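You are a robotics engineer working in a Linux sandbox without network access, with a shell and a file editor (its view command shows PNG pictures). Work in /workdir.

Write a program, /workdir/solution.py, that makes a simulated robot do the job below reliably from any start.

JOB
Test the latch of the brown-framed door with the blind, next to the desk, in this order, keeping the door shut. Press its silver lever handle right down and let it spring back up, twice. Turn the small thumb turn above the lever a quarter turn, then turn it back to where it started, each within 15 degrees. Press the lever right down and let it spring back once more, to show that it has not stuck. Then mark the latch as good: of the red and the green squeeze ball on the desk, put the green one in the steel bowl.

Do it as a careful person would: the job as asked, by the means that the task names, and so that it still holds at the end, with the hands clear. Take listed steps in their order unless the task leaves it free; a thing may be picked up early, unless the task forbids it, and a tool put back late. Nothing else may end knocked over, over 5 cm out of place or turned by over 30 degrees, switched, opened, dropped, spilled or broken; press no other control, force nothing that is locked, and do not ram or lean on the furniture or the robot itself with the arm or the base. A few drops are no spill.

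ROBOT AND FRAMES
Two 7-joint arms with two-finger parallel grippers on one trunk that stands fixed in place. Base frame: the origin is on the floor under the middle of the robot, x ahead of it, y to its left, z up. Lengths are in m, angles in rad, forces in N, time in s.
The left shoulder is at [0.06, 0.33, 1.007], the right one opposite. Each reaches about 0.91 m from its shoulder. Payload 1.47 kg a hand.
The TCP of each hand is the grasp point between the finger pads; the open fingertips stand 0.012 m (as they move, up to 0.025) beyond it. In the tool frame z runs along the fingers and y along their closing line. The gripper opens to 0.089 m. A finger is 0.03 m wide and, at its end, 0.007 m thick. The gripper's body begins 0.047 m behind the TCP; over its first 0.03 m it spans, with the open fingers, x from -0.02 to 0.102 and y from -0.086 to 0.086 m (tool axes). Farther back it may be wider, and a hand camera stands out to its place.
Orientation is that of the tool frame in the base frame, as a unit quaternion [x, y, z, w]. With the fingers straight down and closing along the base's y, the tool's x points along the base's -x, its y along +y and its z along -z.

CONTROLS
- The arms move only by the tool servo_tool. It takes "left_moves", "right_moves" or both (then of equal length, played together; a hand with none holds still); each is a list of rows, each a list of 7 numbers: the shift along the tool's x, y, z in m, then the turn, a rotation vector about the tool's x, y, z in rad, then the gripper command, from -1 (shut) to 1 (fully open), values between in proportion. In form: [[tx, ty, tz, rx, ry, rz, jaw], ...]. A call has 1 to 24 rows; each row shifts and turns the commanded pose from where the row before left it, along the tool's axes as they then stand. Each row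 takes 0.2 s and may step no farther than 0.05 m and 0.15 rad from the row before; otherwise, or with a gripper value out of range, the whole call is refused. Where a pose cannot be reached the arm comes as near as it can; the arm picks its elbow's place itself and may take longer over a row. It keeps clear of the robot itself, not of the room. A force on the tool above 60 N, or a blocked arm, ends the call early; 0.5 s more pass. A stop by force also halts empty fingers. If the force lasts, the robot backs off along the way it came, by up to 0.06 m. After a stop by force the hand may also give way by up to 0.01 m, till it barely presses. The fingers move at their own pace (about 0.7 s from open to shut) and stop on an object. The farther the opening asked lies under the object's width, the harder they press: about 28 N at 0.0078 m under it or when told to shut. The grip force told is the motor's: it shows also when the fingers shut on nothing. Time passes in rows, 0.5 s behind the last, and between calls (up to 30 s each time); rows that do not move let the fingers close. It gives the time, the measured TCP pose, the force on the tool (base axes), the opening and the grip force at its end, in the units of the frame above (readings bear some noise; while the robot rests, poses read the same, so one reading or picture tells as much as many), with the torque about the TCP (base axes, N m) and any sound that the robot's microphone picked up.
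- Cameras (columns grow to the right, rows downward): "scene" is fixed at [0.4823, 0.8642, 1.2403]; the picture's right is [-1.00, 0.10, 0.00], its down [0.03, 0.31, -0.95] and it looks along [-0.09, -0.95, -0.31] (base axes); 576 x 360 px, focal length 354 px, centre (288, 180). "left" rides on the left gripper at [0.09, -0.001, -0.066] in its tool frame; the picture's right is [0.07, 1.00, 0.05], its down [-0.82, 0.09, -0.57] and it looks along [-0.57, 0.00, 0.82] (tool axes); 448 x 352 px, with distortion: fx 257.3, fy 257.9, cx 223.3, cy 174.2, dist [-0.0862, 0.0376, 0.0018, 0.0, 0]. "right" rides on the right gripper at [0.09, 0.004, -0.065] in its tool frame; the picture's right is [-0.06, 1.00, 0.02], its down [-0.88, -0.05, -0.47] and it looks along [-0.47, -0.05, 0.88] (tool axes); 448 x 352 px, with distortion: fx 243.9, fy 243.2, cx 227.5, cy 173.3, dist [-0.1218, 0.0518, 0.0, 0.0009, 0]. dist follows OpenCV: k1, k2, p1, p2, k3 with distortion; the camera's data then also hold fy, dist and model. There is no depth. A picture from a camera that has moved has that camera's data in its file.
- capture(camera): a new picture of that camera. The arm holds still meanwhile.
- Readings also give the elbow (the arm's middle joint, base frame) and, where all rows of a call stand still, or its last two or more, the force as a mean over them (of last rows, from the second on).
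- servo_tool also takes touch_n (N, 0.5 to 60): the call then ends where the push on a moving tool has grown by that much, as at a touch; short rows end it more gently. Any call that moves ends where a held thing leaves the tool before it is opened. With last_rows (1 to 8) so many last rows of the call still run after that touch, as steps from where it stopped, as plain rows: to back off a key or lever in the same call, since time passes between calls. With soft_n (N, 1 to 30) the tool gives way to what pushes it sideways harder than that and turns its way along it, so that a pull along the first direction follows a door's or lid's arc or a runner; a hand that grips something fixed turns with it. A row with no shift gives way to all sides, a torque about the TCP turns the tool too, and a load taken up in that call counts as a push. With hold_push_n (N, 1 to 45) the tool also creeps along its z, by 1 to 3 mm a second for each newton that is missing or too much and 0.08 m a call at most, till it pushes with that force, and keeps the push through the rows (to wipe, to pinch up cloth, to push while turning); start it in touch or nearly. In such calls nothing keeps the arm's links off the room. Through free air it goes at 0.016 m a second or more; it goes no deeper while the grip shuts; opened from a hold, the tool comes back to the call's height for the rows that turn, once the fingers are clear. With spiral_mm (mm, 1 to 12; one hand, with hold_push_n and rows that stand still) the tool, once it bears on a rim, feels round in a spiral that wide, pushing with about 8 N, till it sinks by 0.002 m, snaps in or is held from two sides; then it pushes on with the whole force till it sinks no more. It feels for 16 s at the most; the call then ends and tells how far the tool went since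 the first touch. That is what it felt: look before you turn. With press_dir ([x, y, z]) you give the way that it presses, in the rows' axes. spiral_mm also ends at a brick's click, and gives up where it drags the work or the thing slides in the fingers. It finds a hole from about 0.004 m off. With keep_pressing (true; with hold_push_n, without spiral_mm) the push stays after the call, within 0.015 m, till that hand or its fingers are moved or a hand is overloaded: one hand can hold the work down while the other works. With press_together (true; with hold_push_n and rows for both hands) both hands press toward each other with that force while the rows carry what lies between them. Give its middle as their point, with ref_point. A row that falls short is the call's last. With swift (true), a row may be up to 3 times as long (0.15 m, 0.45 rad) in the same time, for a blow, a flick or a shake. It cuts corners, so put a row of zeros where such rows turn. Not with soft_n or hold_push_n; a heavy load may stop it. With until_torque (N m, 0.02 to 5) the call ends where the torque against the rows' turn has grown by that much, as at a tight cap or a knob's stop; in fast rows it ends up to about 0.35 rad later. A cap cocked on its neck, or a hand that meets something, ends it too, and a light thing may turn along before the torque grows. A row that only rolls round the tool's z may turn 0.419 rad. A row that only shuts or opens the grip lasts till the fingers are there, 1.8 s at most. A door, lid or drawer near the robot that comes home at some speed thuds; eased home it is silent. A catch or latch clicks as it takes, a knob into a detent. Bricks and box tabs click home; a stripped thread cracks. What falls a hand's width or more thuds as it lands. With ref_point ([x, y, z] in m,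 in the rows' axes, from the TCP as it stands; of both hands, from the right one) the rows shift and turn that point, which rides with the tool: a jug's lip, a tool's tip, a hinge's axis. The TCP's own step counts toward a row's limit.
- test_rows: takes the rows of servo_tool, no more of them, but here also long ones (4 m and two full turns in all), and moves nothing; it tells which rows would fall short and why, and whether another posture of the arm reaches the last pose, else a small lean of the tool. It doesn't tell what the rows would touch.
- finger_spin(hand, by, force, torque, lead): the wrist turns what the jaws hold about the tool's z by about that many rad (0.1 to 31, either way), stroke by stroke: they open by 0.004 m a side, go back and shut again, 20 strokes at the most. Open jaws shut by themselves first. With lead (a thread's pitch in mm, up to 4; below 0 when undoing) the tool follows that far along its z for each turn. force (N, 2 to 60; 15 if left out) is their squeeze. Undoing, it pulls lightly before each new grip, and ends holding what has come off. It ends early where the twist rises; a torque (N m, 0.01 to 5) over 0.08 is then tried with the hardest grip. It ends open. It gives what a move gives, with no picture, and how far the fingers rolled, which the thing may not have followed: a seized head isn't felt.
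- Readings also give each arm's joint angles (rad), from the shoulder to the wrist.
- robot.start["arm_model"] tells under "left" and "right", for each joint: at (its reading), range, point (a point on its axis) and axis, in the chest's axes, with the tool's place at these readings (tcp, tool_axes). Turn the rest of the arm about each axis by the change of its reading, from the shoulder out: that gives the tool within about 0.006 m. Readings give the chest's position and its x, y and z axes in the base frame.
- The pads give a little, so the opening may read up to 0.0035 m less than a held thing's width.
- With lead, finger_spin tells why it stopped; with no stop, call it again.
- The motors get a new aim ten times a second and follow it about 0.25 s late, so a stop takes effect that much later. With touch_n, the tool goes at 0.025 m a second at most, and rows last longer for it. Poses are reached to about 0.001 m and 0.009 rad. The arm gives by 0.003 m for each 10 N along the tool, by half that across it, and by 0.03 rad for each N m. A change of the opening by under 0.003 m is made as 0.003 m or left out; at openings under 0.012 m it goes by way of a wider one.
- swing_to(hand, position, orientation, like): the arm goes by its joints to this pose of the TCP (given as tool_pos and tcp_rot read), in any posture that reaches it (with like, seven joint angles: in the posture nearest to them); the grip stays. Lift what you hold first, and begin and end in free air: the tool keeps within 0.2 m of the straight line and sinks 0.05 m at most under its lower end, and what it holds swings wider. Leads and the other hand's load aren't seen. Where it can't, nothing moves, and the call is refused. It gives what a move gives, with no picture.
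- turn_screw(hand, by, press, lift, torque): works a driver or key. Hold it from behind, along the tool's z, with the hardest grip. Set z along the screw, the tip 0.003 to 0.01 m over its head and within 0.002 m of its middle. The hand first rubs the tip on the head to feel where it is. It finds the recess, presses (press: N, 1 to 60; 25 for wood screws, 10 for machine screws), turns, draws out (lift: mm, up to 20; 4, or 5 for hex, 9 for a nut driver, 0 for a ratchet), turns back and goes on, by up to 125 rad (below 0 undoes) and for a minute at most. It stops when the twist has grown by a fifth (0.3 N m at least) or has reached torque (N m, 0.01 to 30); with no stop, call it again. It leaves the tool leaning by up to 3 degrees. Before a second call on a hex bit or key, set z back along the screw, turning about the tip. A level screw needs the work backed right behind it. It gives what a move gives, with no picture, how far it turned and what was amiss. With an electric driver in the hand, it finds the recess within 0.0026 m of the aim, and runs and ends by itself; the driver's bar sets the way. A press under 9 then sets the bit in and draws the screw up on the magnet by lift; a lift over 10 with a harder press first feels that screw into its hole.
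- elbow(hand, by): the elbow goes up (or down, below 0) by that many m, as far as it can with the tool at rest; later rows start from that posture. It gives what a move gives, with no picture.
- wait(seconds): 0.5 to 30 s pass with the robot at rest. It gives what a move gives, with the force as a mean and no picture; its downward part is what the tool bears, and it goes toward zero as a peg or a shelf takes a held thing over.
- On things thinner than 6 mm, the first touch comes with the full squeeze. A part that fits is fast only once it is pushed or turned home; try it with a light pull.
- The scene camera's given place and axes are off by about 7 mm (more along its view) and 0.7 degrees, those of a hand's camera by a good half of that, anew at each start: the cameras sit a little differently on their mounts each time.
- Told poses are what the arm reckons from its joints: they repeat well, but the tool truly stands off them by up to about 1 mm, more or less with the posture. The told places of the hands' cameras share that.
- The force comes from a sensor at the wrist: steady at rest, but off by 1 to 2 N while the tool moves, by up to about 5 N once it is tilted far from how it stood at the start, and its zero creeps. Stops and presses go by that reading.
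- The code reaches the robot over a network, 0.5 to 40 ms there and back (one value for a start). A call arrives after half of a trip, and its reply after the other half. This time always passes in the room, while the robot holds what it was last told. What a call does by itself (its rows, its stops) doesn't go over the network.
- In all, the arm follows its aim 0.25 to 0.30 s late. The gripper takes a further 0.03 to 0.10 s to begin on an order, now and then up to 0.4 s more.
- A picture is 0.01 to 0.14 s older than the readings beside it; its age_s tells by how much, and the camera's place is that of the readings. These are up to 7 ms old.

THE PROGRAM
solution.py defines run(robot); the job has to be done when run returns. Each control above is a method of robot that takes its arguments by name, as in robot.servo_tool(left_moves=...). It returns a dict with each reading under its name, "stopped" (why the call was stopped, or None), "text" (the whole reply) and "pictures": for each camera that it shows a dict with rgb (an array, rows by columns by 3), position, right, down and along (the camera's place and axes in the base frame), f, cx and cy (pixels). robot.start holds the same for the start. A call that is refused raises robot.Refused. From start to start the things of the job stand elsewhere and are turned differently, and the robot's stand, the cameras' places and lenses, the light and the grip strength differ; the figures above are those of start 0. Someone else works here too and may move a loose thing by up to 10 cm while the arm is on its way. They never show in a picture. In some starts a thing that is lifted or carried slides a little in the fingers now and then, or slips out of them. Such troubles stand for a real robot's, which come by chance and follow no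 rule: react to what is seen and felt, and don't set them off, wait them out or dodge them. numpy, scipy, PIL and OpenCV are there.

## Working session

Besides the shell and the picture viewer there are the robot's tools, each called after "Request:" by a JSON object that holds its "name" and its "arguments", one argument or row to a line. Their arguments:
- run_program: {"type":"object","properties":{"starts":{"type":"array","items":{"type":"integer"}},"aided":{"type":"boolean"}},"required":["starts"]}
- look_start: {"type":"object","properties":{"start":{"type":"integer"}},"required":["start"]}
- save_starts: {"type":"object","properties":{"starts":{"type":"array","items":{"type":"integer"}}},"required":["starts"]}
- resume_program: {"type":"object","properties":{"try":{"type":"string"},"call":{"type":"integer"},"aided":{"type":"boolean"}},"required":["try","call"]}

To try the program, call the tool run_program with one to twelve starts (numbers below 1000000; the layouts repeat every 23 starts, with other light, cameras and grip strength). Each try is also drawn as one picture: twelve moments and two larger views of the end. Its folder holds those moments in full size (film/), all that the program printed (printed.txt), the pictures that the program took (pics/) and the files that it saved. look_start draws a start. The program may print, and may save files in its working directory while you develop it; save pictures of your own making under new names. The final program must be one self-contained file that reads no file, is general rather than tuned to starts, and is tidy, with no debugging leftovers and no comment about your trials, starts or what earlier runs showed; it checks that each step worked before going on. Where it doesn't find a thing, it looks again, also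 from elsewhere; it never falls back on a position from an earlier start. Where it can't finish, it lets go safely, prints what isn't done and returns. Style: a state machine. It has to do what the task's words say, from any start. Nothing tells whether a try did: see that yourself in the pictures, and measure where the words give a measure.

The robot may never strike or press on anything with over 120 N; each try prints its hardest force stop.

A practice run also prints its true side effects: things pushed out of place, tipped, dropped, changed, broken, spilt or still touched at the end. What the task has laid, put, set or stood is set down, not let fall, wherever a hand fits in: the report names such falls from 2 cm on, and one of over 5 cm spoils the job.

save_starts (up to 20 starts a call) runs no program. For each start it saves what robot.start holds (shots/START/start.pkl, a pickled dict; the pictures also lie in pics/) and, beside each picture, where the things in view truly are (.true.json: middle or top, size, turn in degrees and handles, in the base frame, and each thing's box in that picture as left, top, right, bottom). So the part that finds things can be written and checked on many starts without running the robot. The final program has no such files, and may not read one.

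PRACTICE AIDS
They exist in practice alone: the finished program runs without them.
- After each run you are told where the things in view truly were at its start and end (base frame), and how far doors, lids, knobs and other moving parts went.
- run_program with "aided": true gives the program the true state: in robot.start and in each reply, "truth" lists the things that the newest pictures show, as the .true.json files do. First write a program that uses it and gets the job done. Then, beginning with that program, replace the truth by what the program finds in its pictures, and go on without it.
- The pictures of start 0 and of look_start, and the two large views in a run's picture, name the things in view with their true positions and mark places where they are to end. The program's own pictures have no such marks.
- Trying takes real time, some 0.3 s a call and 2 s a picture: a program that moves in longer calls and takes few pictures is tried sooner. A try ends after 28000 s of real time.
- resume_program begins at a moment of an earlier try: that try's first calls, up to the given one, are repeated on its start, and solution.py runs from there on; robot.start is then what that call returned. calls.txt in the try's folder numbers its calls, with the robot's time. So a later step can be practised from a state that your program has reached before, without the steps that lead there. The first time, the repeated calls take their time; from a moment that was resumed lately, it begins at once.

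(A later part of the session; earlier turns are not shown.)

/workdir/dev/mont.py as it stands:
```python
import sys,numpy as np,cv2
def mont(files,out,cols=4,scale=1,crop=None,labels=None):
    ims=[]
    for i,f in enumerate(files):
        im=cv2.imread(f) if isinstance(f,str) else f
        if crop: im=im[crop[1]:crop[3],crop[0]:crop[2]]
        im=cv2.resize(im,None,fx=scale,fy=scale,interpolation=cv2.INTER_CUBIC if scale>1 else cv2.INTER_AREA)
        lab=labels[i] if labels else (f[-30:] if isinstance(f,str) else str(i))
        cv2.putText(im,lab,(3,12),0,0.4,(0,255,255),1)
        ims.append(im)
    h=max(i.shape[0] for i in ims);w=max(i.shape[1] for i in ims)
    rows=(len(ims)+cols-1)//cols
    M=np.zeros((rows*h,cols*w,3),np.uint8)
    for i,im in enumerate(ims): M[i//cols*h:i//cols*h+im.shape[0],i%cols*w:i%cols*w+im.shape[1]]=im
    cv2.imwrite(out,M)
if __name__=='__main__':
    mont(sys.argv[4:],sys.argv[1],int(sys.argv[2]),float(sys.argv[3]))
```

View /workdir/dev/m_scene.png

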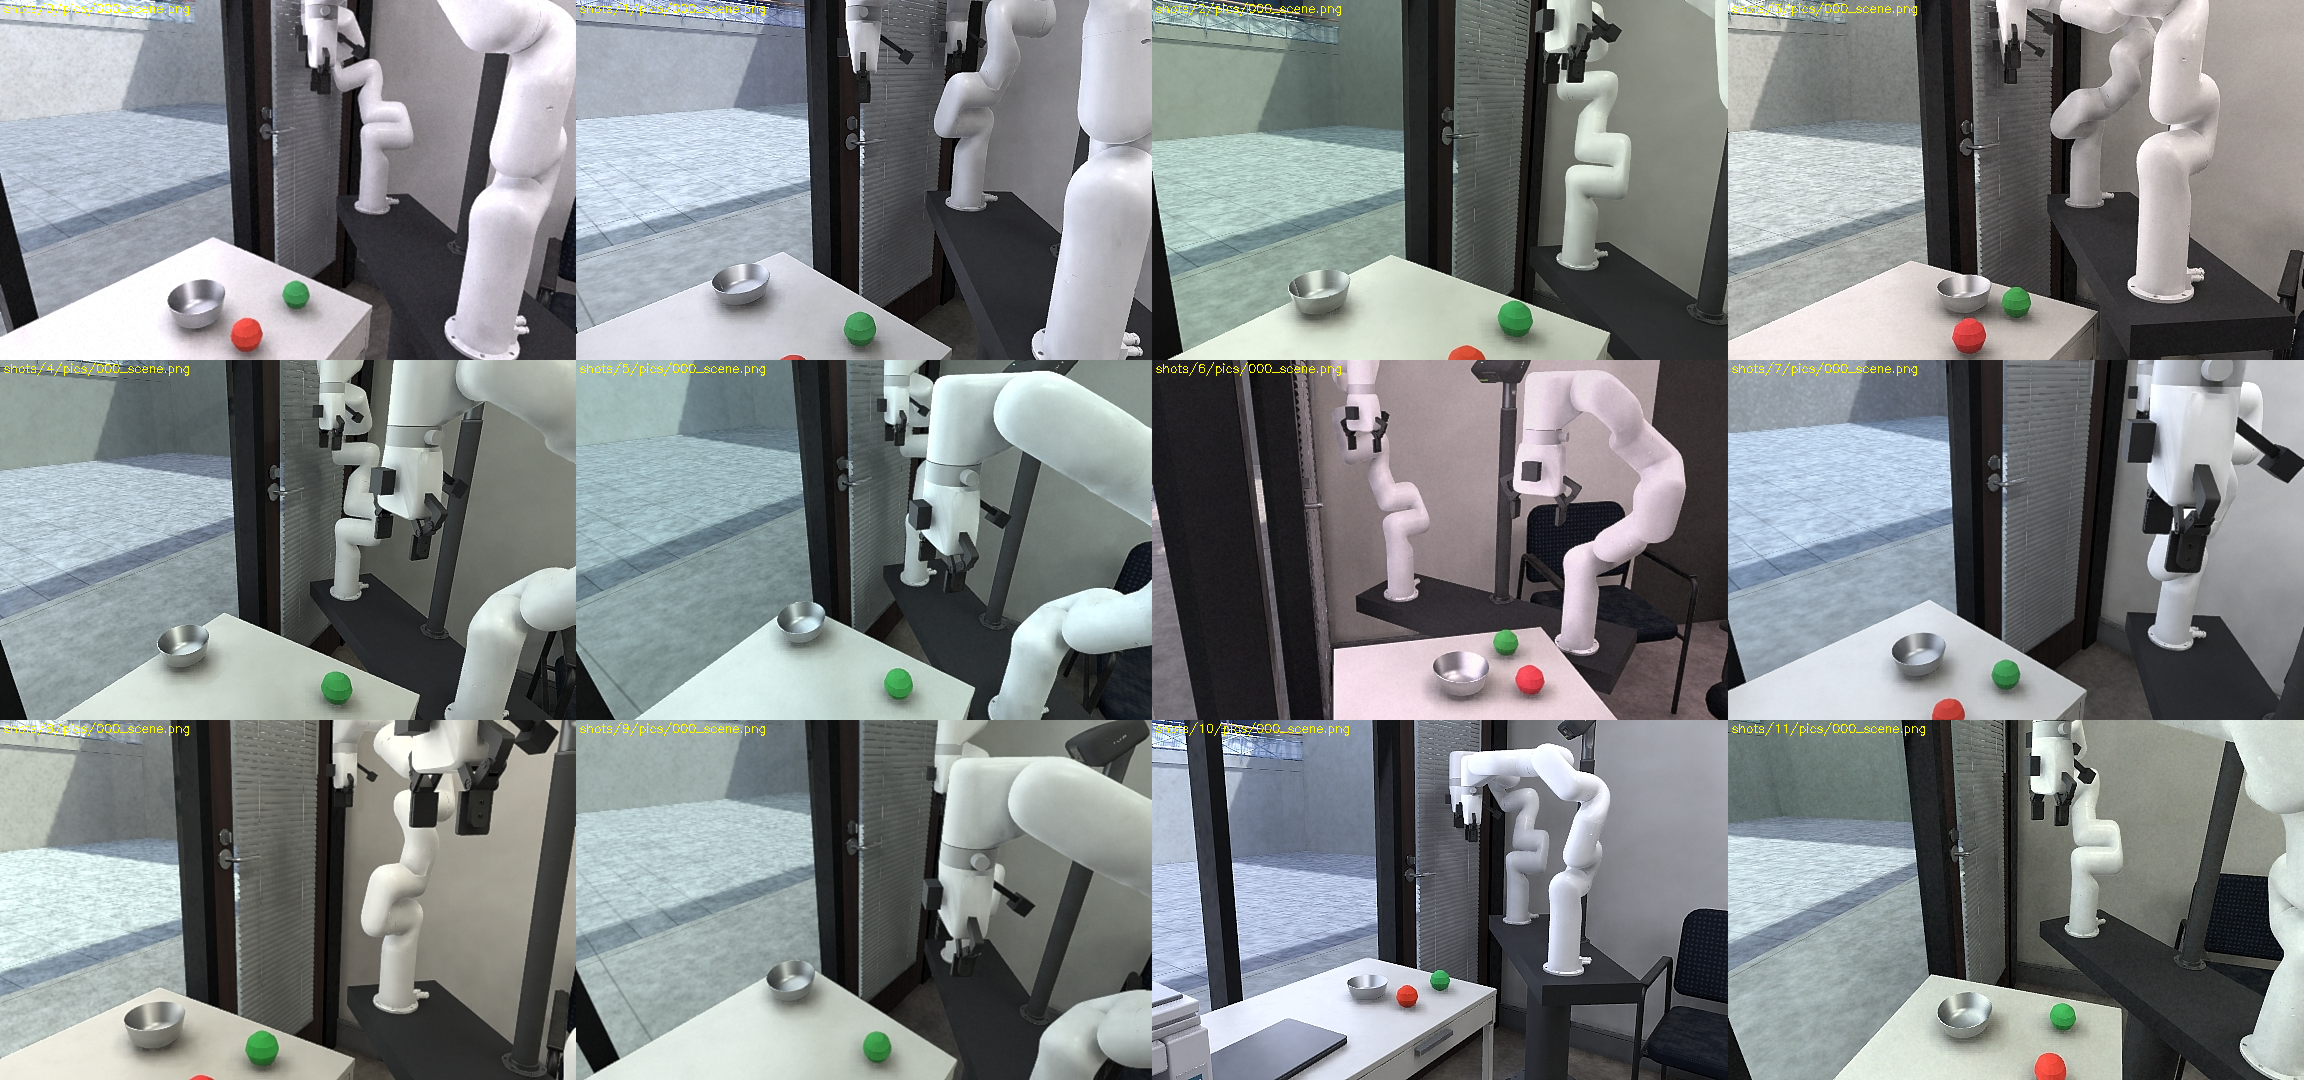

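View /workdir/dev/m_left.png

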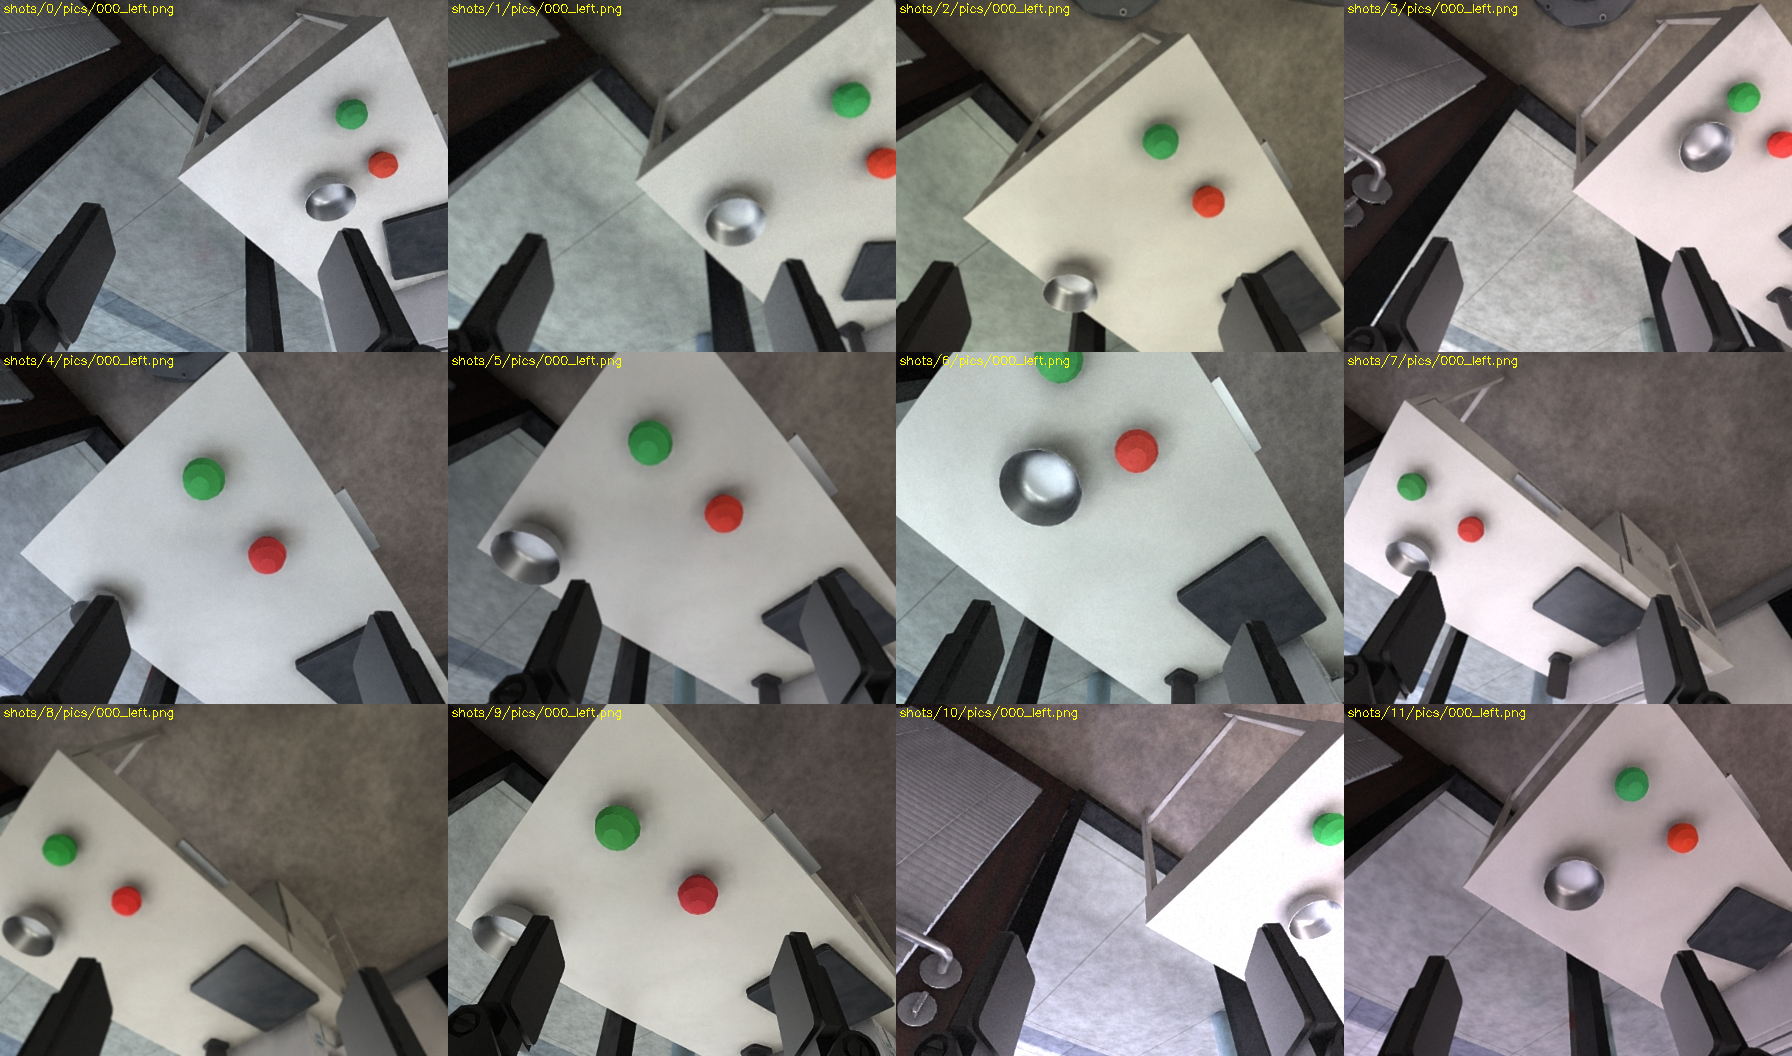

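View /workdir/dev/m_right.png

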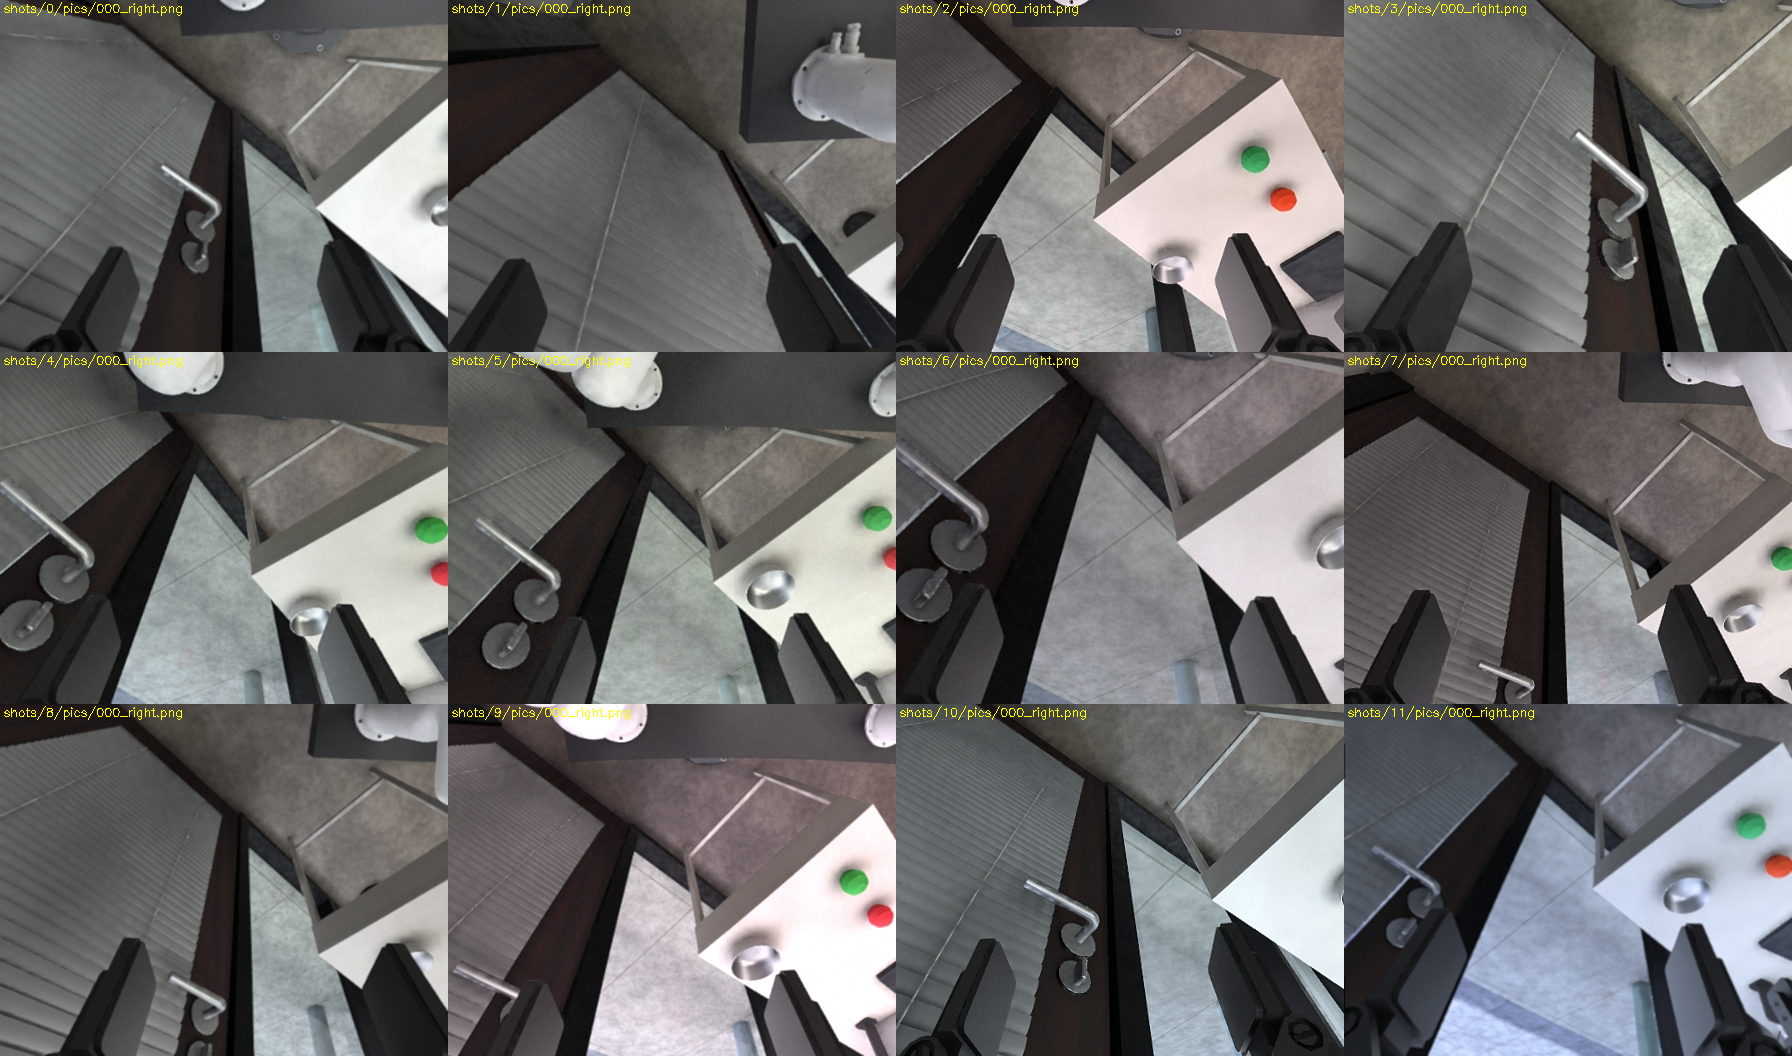

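```bash
cd /workdir && python3 dev/mont.py dev/m2.png 3 1 $(for s in 12 13 14 15; do for c in scene left right; do echo shots/$s/pics/000_$c.png; done; done);  python3 dev/mont.py dev/m3.png 3 1 $(for s in 16 17 18 19; do for c in scene left right; do echo shots/$s/pics/000_$c.png; done; done); for s in $(seq 0 19); do echo $s $(cat shots/$s/pics/000_scene.json); done; python3 - <<'E'
import pickle
for s in range(20):
    st=pickle.load(open(f'/workdir/shots/{s}/start.pkl','rb'))
    print(s,st['left_joint angles'],st['right_joint angles'],st['chest position'],st['right_tcp_rot'],st['pictures']['right']['f'],st['pictures']['left']['f'])
E
```

```text
0 {"position": [0.4823, 0.8642, 1.2403], "right": [-0.9953, 0.0972, 0.0], "down": [0.03, 0.3069, -0.9513], "along": [-0.0925, -0.9468, -0.3084], "f": 354.0, "cx": 288.0, "cy": 180.0, "age_s": 0.038}
1 {"position": [0.3836, 0.7991, 1.1569], "right": [-1.0, -0.0076, 0.0], "down": [-0.0022, 0.2918, -0.9565], "along": [0.0072, -0.9564, -0.2918], "f": 374.7, "cx": 288.0, "cy": 180.0, "age_s": 0.04}
2 {"position": [0.685, 0.6934, 1.2726], "right": [-0.9866, 0.1629, 0.0], "down": [0.0369, 0.2235, -0.974], "along": [-0.1586, -0.961, -0.2265], "f": 383.2, "cx": 288.0, "cy": 180.0, "age_s": 0.019}
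3 {"position": [0.4169, 1.214, 1.171], "right": [-0.9949, 0.1008, 0.0], "down": [0.0208, 0.2054, -0.9785], "along": [-0.0986, -0.9735, -0.2065], "f": 494.5, "cx": 288.0, "cy": 180.0, "age_s": 0.046}
4 {"position": [0.6614, 0.7694, 1.4313], "right": [-0.9547, 0.2975, 0.0], "down": [0.107, 0.3433, -0.9331], "along": [-0.2776, -0.8909, -0.3596], "f": 341.9, "cx": 288.0, "cy": 180.0, "age_s": 0.123}
5 {"position": [0.553, 0.7345, 1.5051], "right": [-0.9718, 0.2357, 0.0], "down": [0.1035, 0.4269, -0.8983], "along": [-0.2117, -0.873, -0.4393], "f": 307.9, "cx": 288.0, "cy": 180.0, "age_s": 0.043}
6 {"position": [1.357, 0.692, 1.4994], "right": [-0.5582, 0.8297, 0.0], "down": [0.2625, 0.1766, -0.9486], "along": [-0.7871, -0.5295, -0.3164], "f": 489.5, "cx": 288.0, "cy": 180.0, "age_s": 0.02}
7 {"position": [0.4686, 0.7448, 1.482], "right": [-0.998, -0.0632, 0.0], "down": [-0.0232, 0.3663, -0.9302], "along": [0.0588, -0.9283, -0.3671], "f": 418.9, "cx": 288.0, "cy": 180.0, "age_s": 0.039}
8 {"position": [0.5655, 0.7593, 1.3239], "right": [-0.984, 0.1782, 0.0], "down": [0.0413, 0.2282, -0.9727], "along": [-0.1733, -0.9572, -0.2319], "f": 430.6, "cx": 288.0, "cy": 180.0, "age_s": 0.088}
9 {"position": [0.4774, 0.74, 1.5117], "right": [-0.9997, 0.0234, 0.0], "down": [0.0101, 0.4323, -0.9017], "along": [-0.0211, -0.9014, -0.4325], "f": 307.0, "cx": 288.0, "cy": 180.0, "age_s": 0.102}
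10 {"position": [0.5428, 1.7991, 1.2576], "right": [-0.998, 0.063, 0.0], "down": [0.0116, 0.1844, -0.9828], "along": [-0.0619, -0.9808, -0.1848], "f": 494.5, "cx": 288.0, "cy": 180.0, "age_s": 0.094}
11 {"position": [0.759, 0.5664, 1.296], "right": [-0.8998, 0.4362, 0.0], "down": [0.1584, 0.3268, -0.9317], "along": [-0.4064, -0.8384, -0.3632], "f": 331.5, "cx": 288.0, "cy": 180.0, "age_s": 0.069}
12 {"position": [0.6958, 0.8338, 1.4727], "right": [-0.9441, 0.3296, 0.0], "down": [0.1262, 0.3615, -0.9238], "along": [-0.3045, -0.8722, -0.3829], "f": 317.0, "cx": 288.0, "cy": 180.0, "age_s": 0.025}
13 {"position": [0.4995, 0.711, 1.541], "right": [-0.9683, 0.2498, 0.0], "down": [0.1105, 0.4285, -0.8968], "along": [-0.224, -0.8683, -0.4425], "f": 306.8, "cx": 288.0, "cy": 180.0, "age_s": 0.037}
14 {"position": [-0.0191, 0.8297, 1.3258], "right": [-0.7134, -0.7007, 0.0], "down": [-0.1827, 0.186, -0.9654], "along": [0.6765, -0.6888, -0.2607], "f": 363.0, "cx": 288.0, "cy": 180.0, "age_s": 0.11}
15 {"position": [0.204, 1.0298, 1.3752], "right": [-0.93, -0.3675, 0.0], "down": [-0.1168, 0.2955, -0.9482], "along": [0.3485, -0.8818, -0.3178], "f": 330.6, "cx": 288.0, "cy": 180.0, "age_s": 0.061}
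16 {"position": [0.8344, 0.9682, 1.5175], "right": [-0.8759, 0.4826, 0.0], "down": [0.2061, 0.3741, -0.9042], "along": [-0.4363, -0.7919, -0.4272], "f": 454.2, "cx": 288.0, "cy": 180.0, "age_s": 0.028}
17 {"position": [0.2586, 0.8616, 1.4278], "right": [-0.921, -0.3896, 0.0], "down": [-0.1522, 0.3598, -0.9205], "along": [0.3586, -0.8478, -0.3907], "f": 336.2, "cx": 288.0, "cy": 180.0, "age_s": 0.045}
18 {"position": [0.5794, 0.8095, 1.4475], "right": [-0.9573, 0.289, 0.0], "down": [0.1072, 0.3549, -0.9287], "along": [-0.2684, -0.8891, -0.3708], "f": 315.6, "cx": 288.0, "cy": 180.0, "age_s": 0.082}
19 {"position": [0.7662, 0.8807, 1.4407], "right": [-0.9801, 0.1986, 0.0], "down": [0.0985, 0.4858, -0.8685], "along": [-0.1725, -0.8512, -0.4957], "f": 318.5, "cx": 288.0, "cy": 180.0, "age_s": 0.094}
0 [0.845, -0.037, 0.098, 1.431, 0.003, 1.745, -2.201] [1.464, -0.965, -0.471, 1.681, -0.525, 2.299, -2.327] [-0.0001, 0.0, 1.007] [0.001, 1.0, -0.001, 0.001] 243.9 257.3
1 [0.71, 0.11, 0.173, 1.536, -0.019, 1.497, -2.258] [-1.293, -0.569, -0.161, 1.99, -0.089, 1.714, 1.7] [-0.0, -0.0, 1.007] [0.0, 1.0, -0.001, -0.001] 278.6 292.0
2 [0.916, 0.234, -0.012, 0.702, 0.003, 2.206, -2.234] [0.972, -0.497, -0.168, 1.302, -0.112, 2.325, -2.395] [0.0, -0.0, 1.0068] [0.0, 1.0, 0.001, 0.002] 268.6 305.7
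3 [0.846, -0.047, 0.091, 1.459, 0.003, 1.728, -2.203] [-1.166, -0.967, 0.48, 2.128, 0.412, 1.897, 2.402] [0.0002, 0.0001, 1.007] [-0.001, 1.0, 0.0, 0.0] 302.4 275.5
4 [1.065, -0.705, -0.499, 1.73, -0.354, 2.028, -2.632] [0.867, -0.578, -0.112, 1.358, -0.086, 2.356, -2.428] [-0.0001, -0.0, 1.0067] [0.001, 1.0, 0.0, -0.001] 253.6 285.8
5 [1.114, -0.723, -0.513, 1.728, -0.372, 2.04, -2.606] [0.981, -0.449, -0.176, 1.196, -0.112, 2.384, -2.4] [-0.0, -0.0001, 1.007] [0.0, 1.0, 0.0, 0.0] 247.7 281.3
6 [1.902, -0.845, -0.848, 1.408, -0.771, 2.208, -2.41] [1.271, -0.625, -0.394, 1.41, -0.304, 2.295, -2.402] [-0.0, 0.0001, 1.007] [0.0, 1.0, 0.0, 0.0] 297.1 296.4
7 [1.155, -0.48, -0.572, 1.272, -0.326, 2.253, -2.717] [-0.911, -0.262, -0.227, 1.227, -0.07, 2.169, 1.972] [-0.0, 0.0001, 1.0069] [-0.001, 1.0, 0.0, 0.0] 290.1 279.3
8 [1.103, -0.494, -0.546, 1.325, -0.314, 2.222, -2.726] [-1.257, -0.276, 0.003, 1.279, 0.0, 2.138, 1.89] [-0.0002, 0.0003, 1.0068] [0.001, 1.0, 0.0, 0.0] 260.4 295.2
9 [1.005, -0.684, -0.483, 1.733, -0.332, 2.014, -2.667] [1.047, -0.382, -0.213, 1.054, -0.127, 2.456, -2.388] [-0.0001, -0.0, 1.007] [0.002, 1.0, 0.0, 0.002] 259.2 309.0
10 [0.637, -0.269, 0.175, 1.826, 0.045, 1.581, -2.335] [1.133, -0.569, -0.424, 1.894, -0.23, 1.773, -2.419] [-0.0, 0.0, 1.007] [0.0, 1.0, -0.001, 0.0] 276.8 285.9
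11 [0.831, 0.253, 0.052, 1.037, -0.014, 1.854, -2.265] [1.117, -0.731, -0.335, 1.644, -0.274, 2.182, -2.44] [0.0, 0.0001, 1.0069] [-0.001, 1.0, 0.0, 0.0] 268.7 285.4
12 [-0.834, -0.637, 0.421, 1.738, 0.267, 1.981, 2.759] [0.979, -0.407, -0.157, 0.979, -0.115, 2.56, -2.403] [0.0, 0.0001, 1.0071] [0.0, 1.0, 0.0, 0.0] 271.5 289.4
13 [0.984, -0.679, -0.475, 1.735, -0.323, 2.009, -2.679] [0.953, -0.286, -0.195, 0.885, -0.101, 2.538, -2.456] [0.0, -0.0001, 1.007] [0.002, 1.0, -0.002, 0.001] 261.4 275.7
14 [0.674, -0.051, 0.077, 0.963, 0.005, 2.229, -2.388] [-0.787, -0.208, -0.056, 1.131, -0.014, 2.218, 2.292] [-0.0, 0.0001, 1.007] [-0.001, 1.0, 0.0, 0.0] 273.5 245.6
15 [-1.042, -0.698, 0.496, 1.731, 0.346, 2.021, 2.644] [-1.002, -0.091, 0.12, 0.89, 0.016, 2.34, 2.271] [-0.0002, -0.0, 1.0069] [0.001, 1.0, 0.0, 0.0] 277.5 275.4
16 [0.791, -0.084, 0.117, 1.492, 0.01, 1.733, -2.231] [1.103, -0.733, -0.325, 1.62, -0.271, 2.211, -2.449] [-0.0003, 0.0001, 1.007] [0.0, 1.0, 0.0, 0.0] 255.1 286.6
17 [0.728, -0.033, 0.087, 1.073, 0.003, 2.101, -2.323] [1.244, -0.478, -0.461, 1.401, -0.25, 2.161, -2.454] [-0.0002, 0.0002, 1.007] [0.0, 1.0, 0.0, 0.0] 305.7 278.9
18 [1.065, -0.705, -0.501, 1.73, -0.353, 2.028, -2.63] [1.077, -0.344, -0.237, 0.997, -0.131, 2.475, -2.391] [0.0, -0.0001, 1.007] [0.0, 1.0, 0.0, 0.0] 301.1 288.0
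19 [0.56, -0.119, 0.093, 1.478, 0.01, 1.782, -2.485] [-0.84, -0.342, -0.031, 1.424, -0.012, 2.058, 2.267] [0.0001, 0.0001, 1.007] [0.0, 1.0, 0.0, 0.0] 264.1 254.4
```

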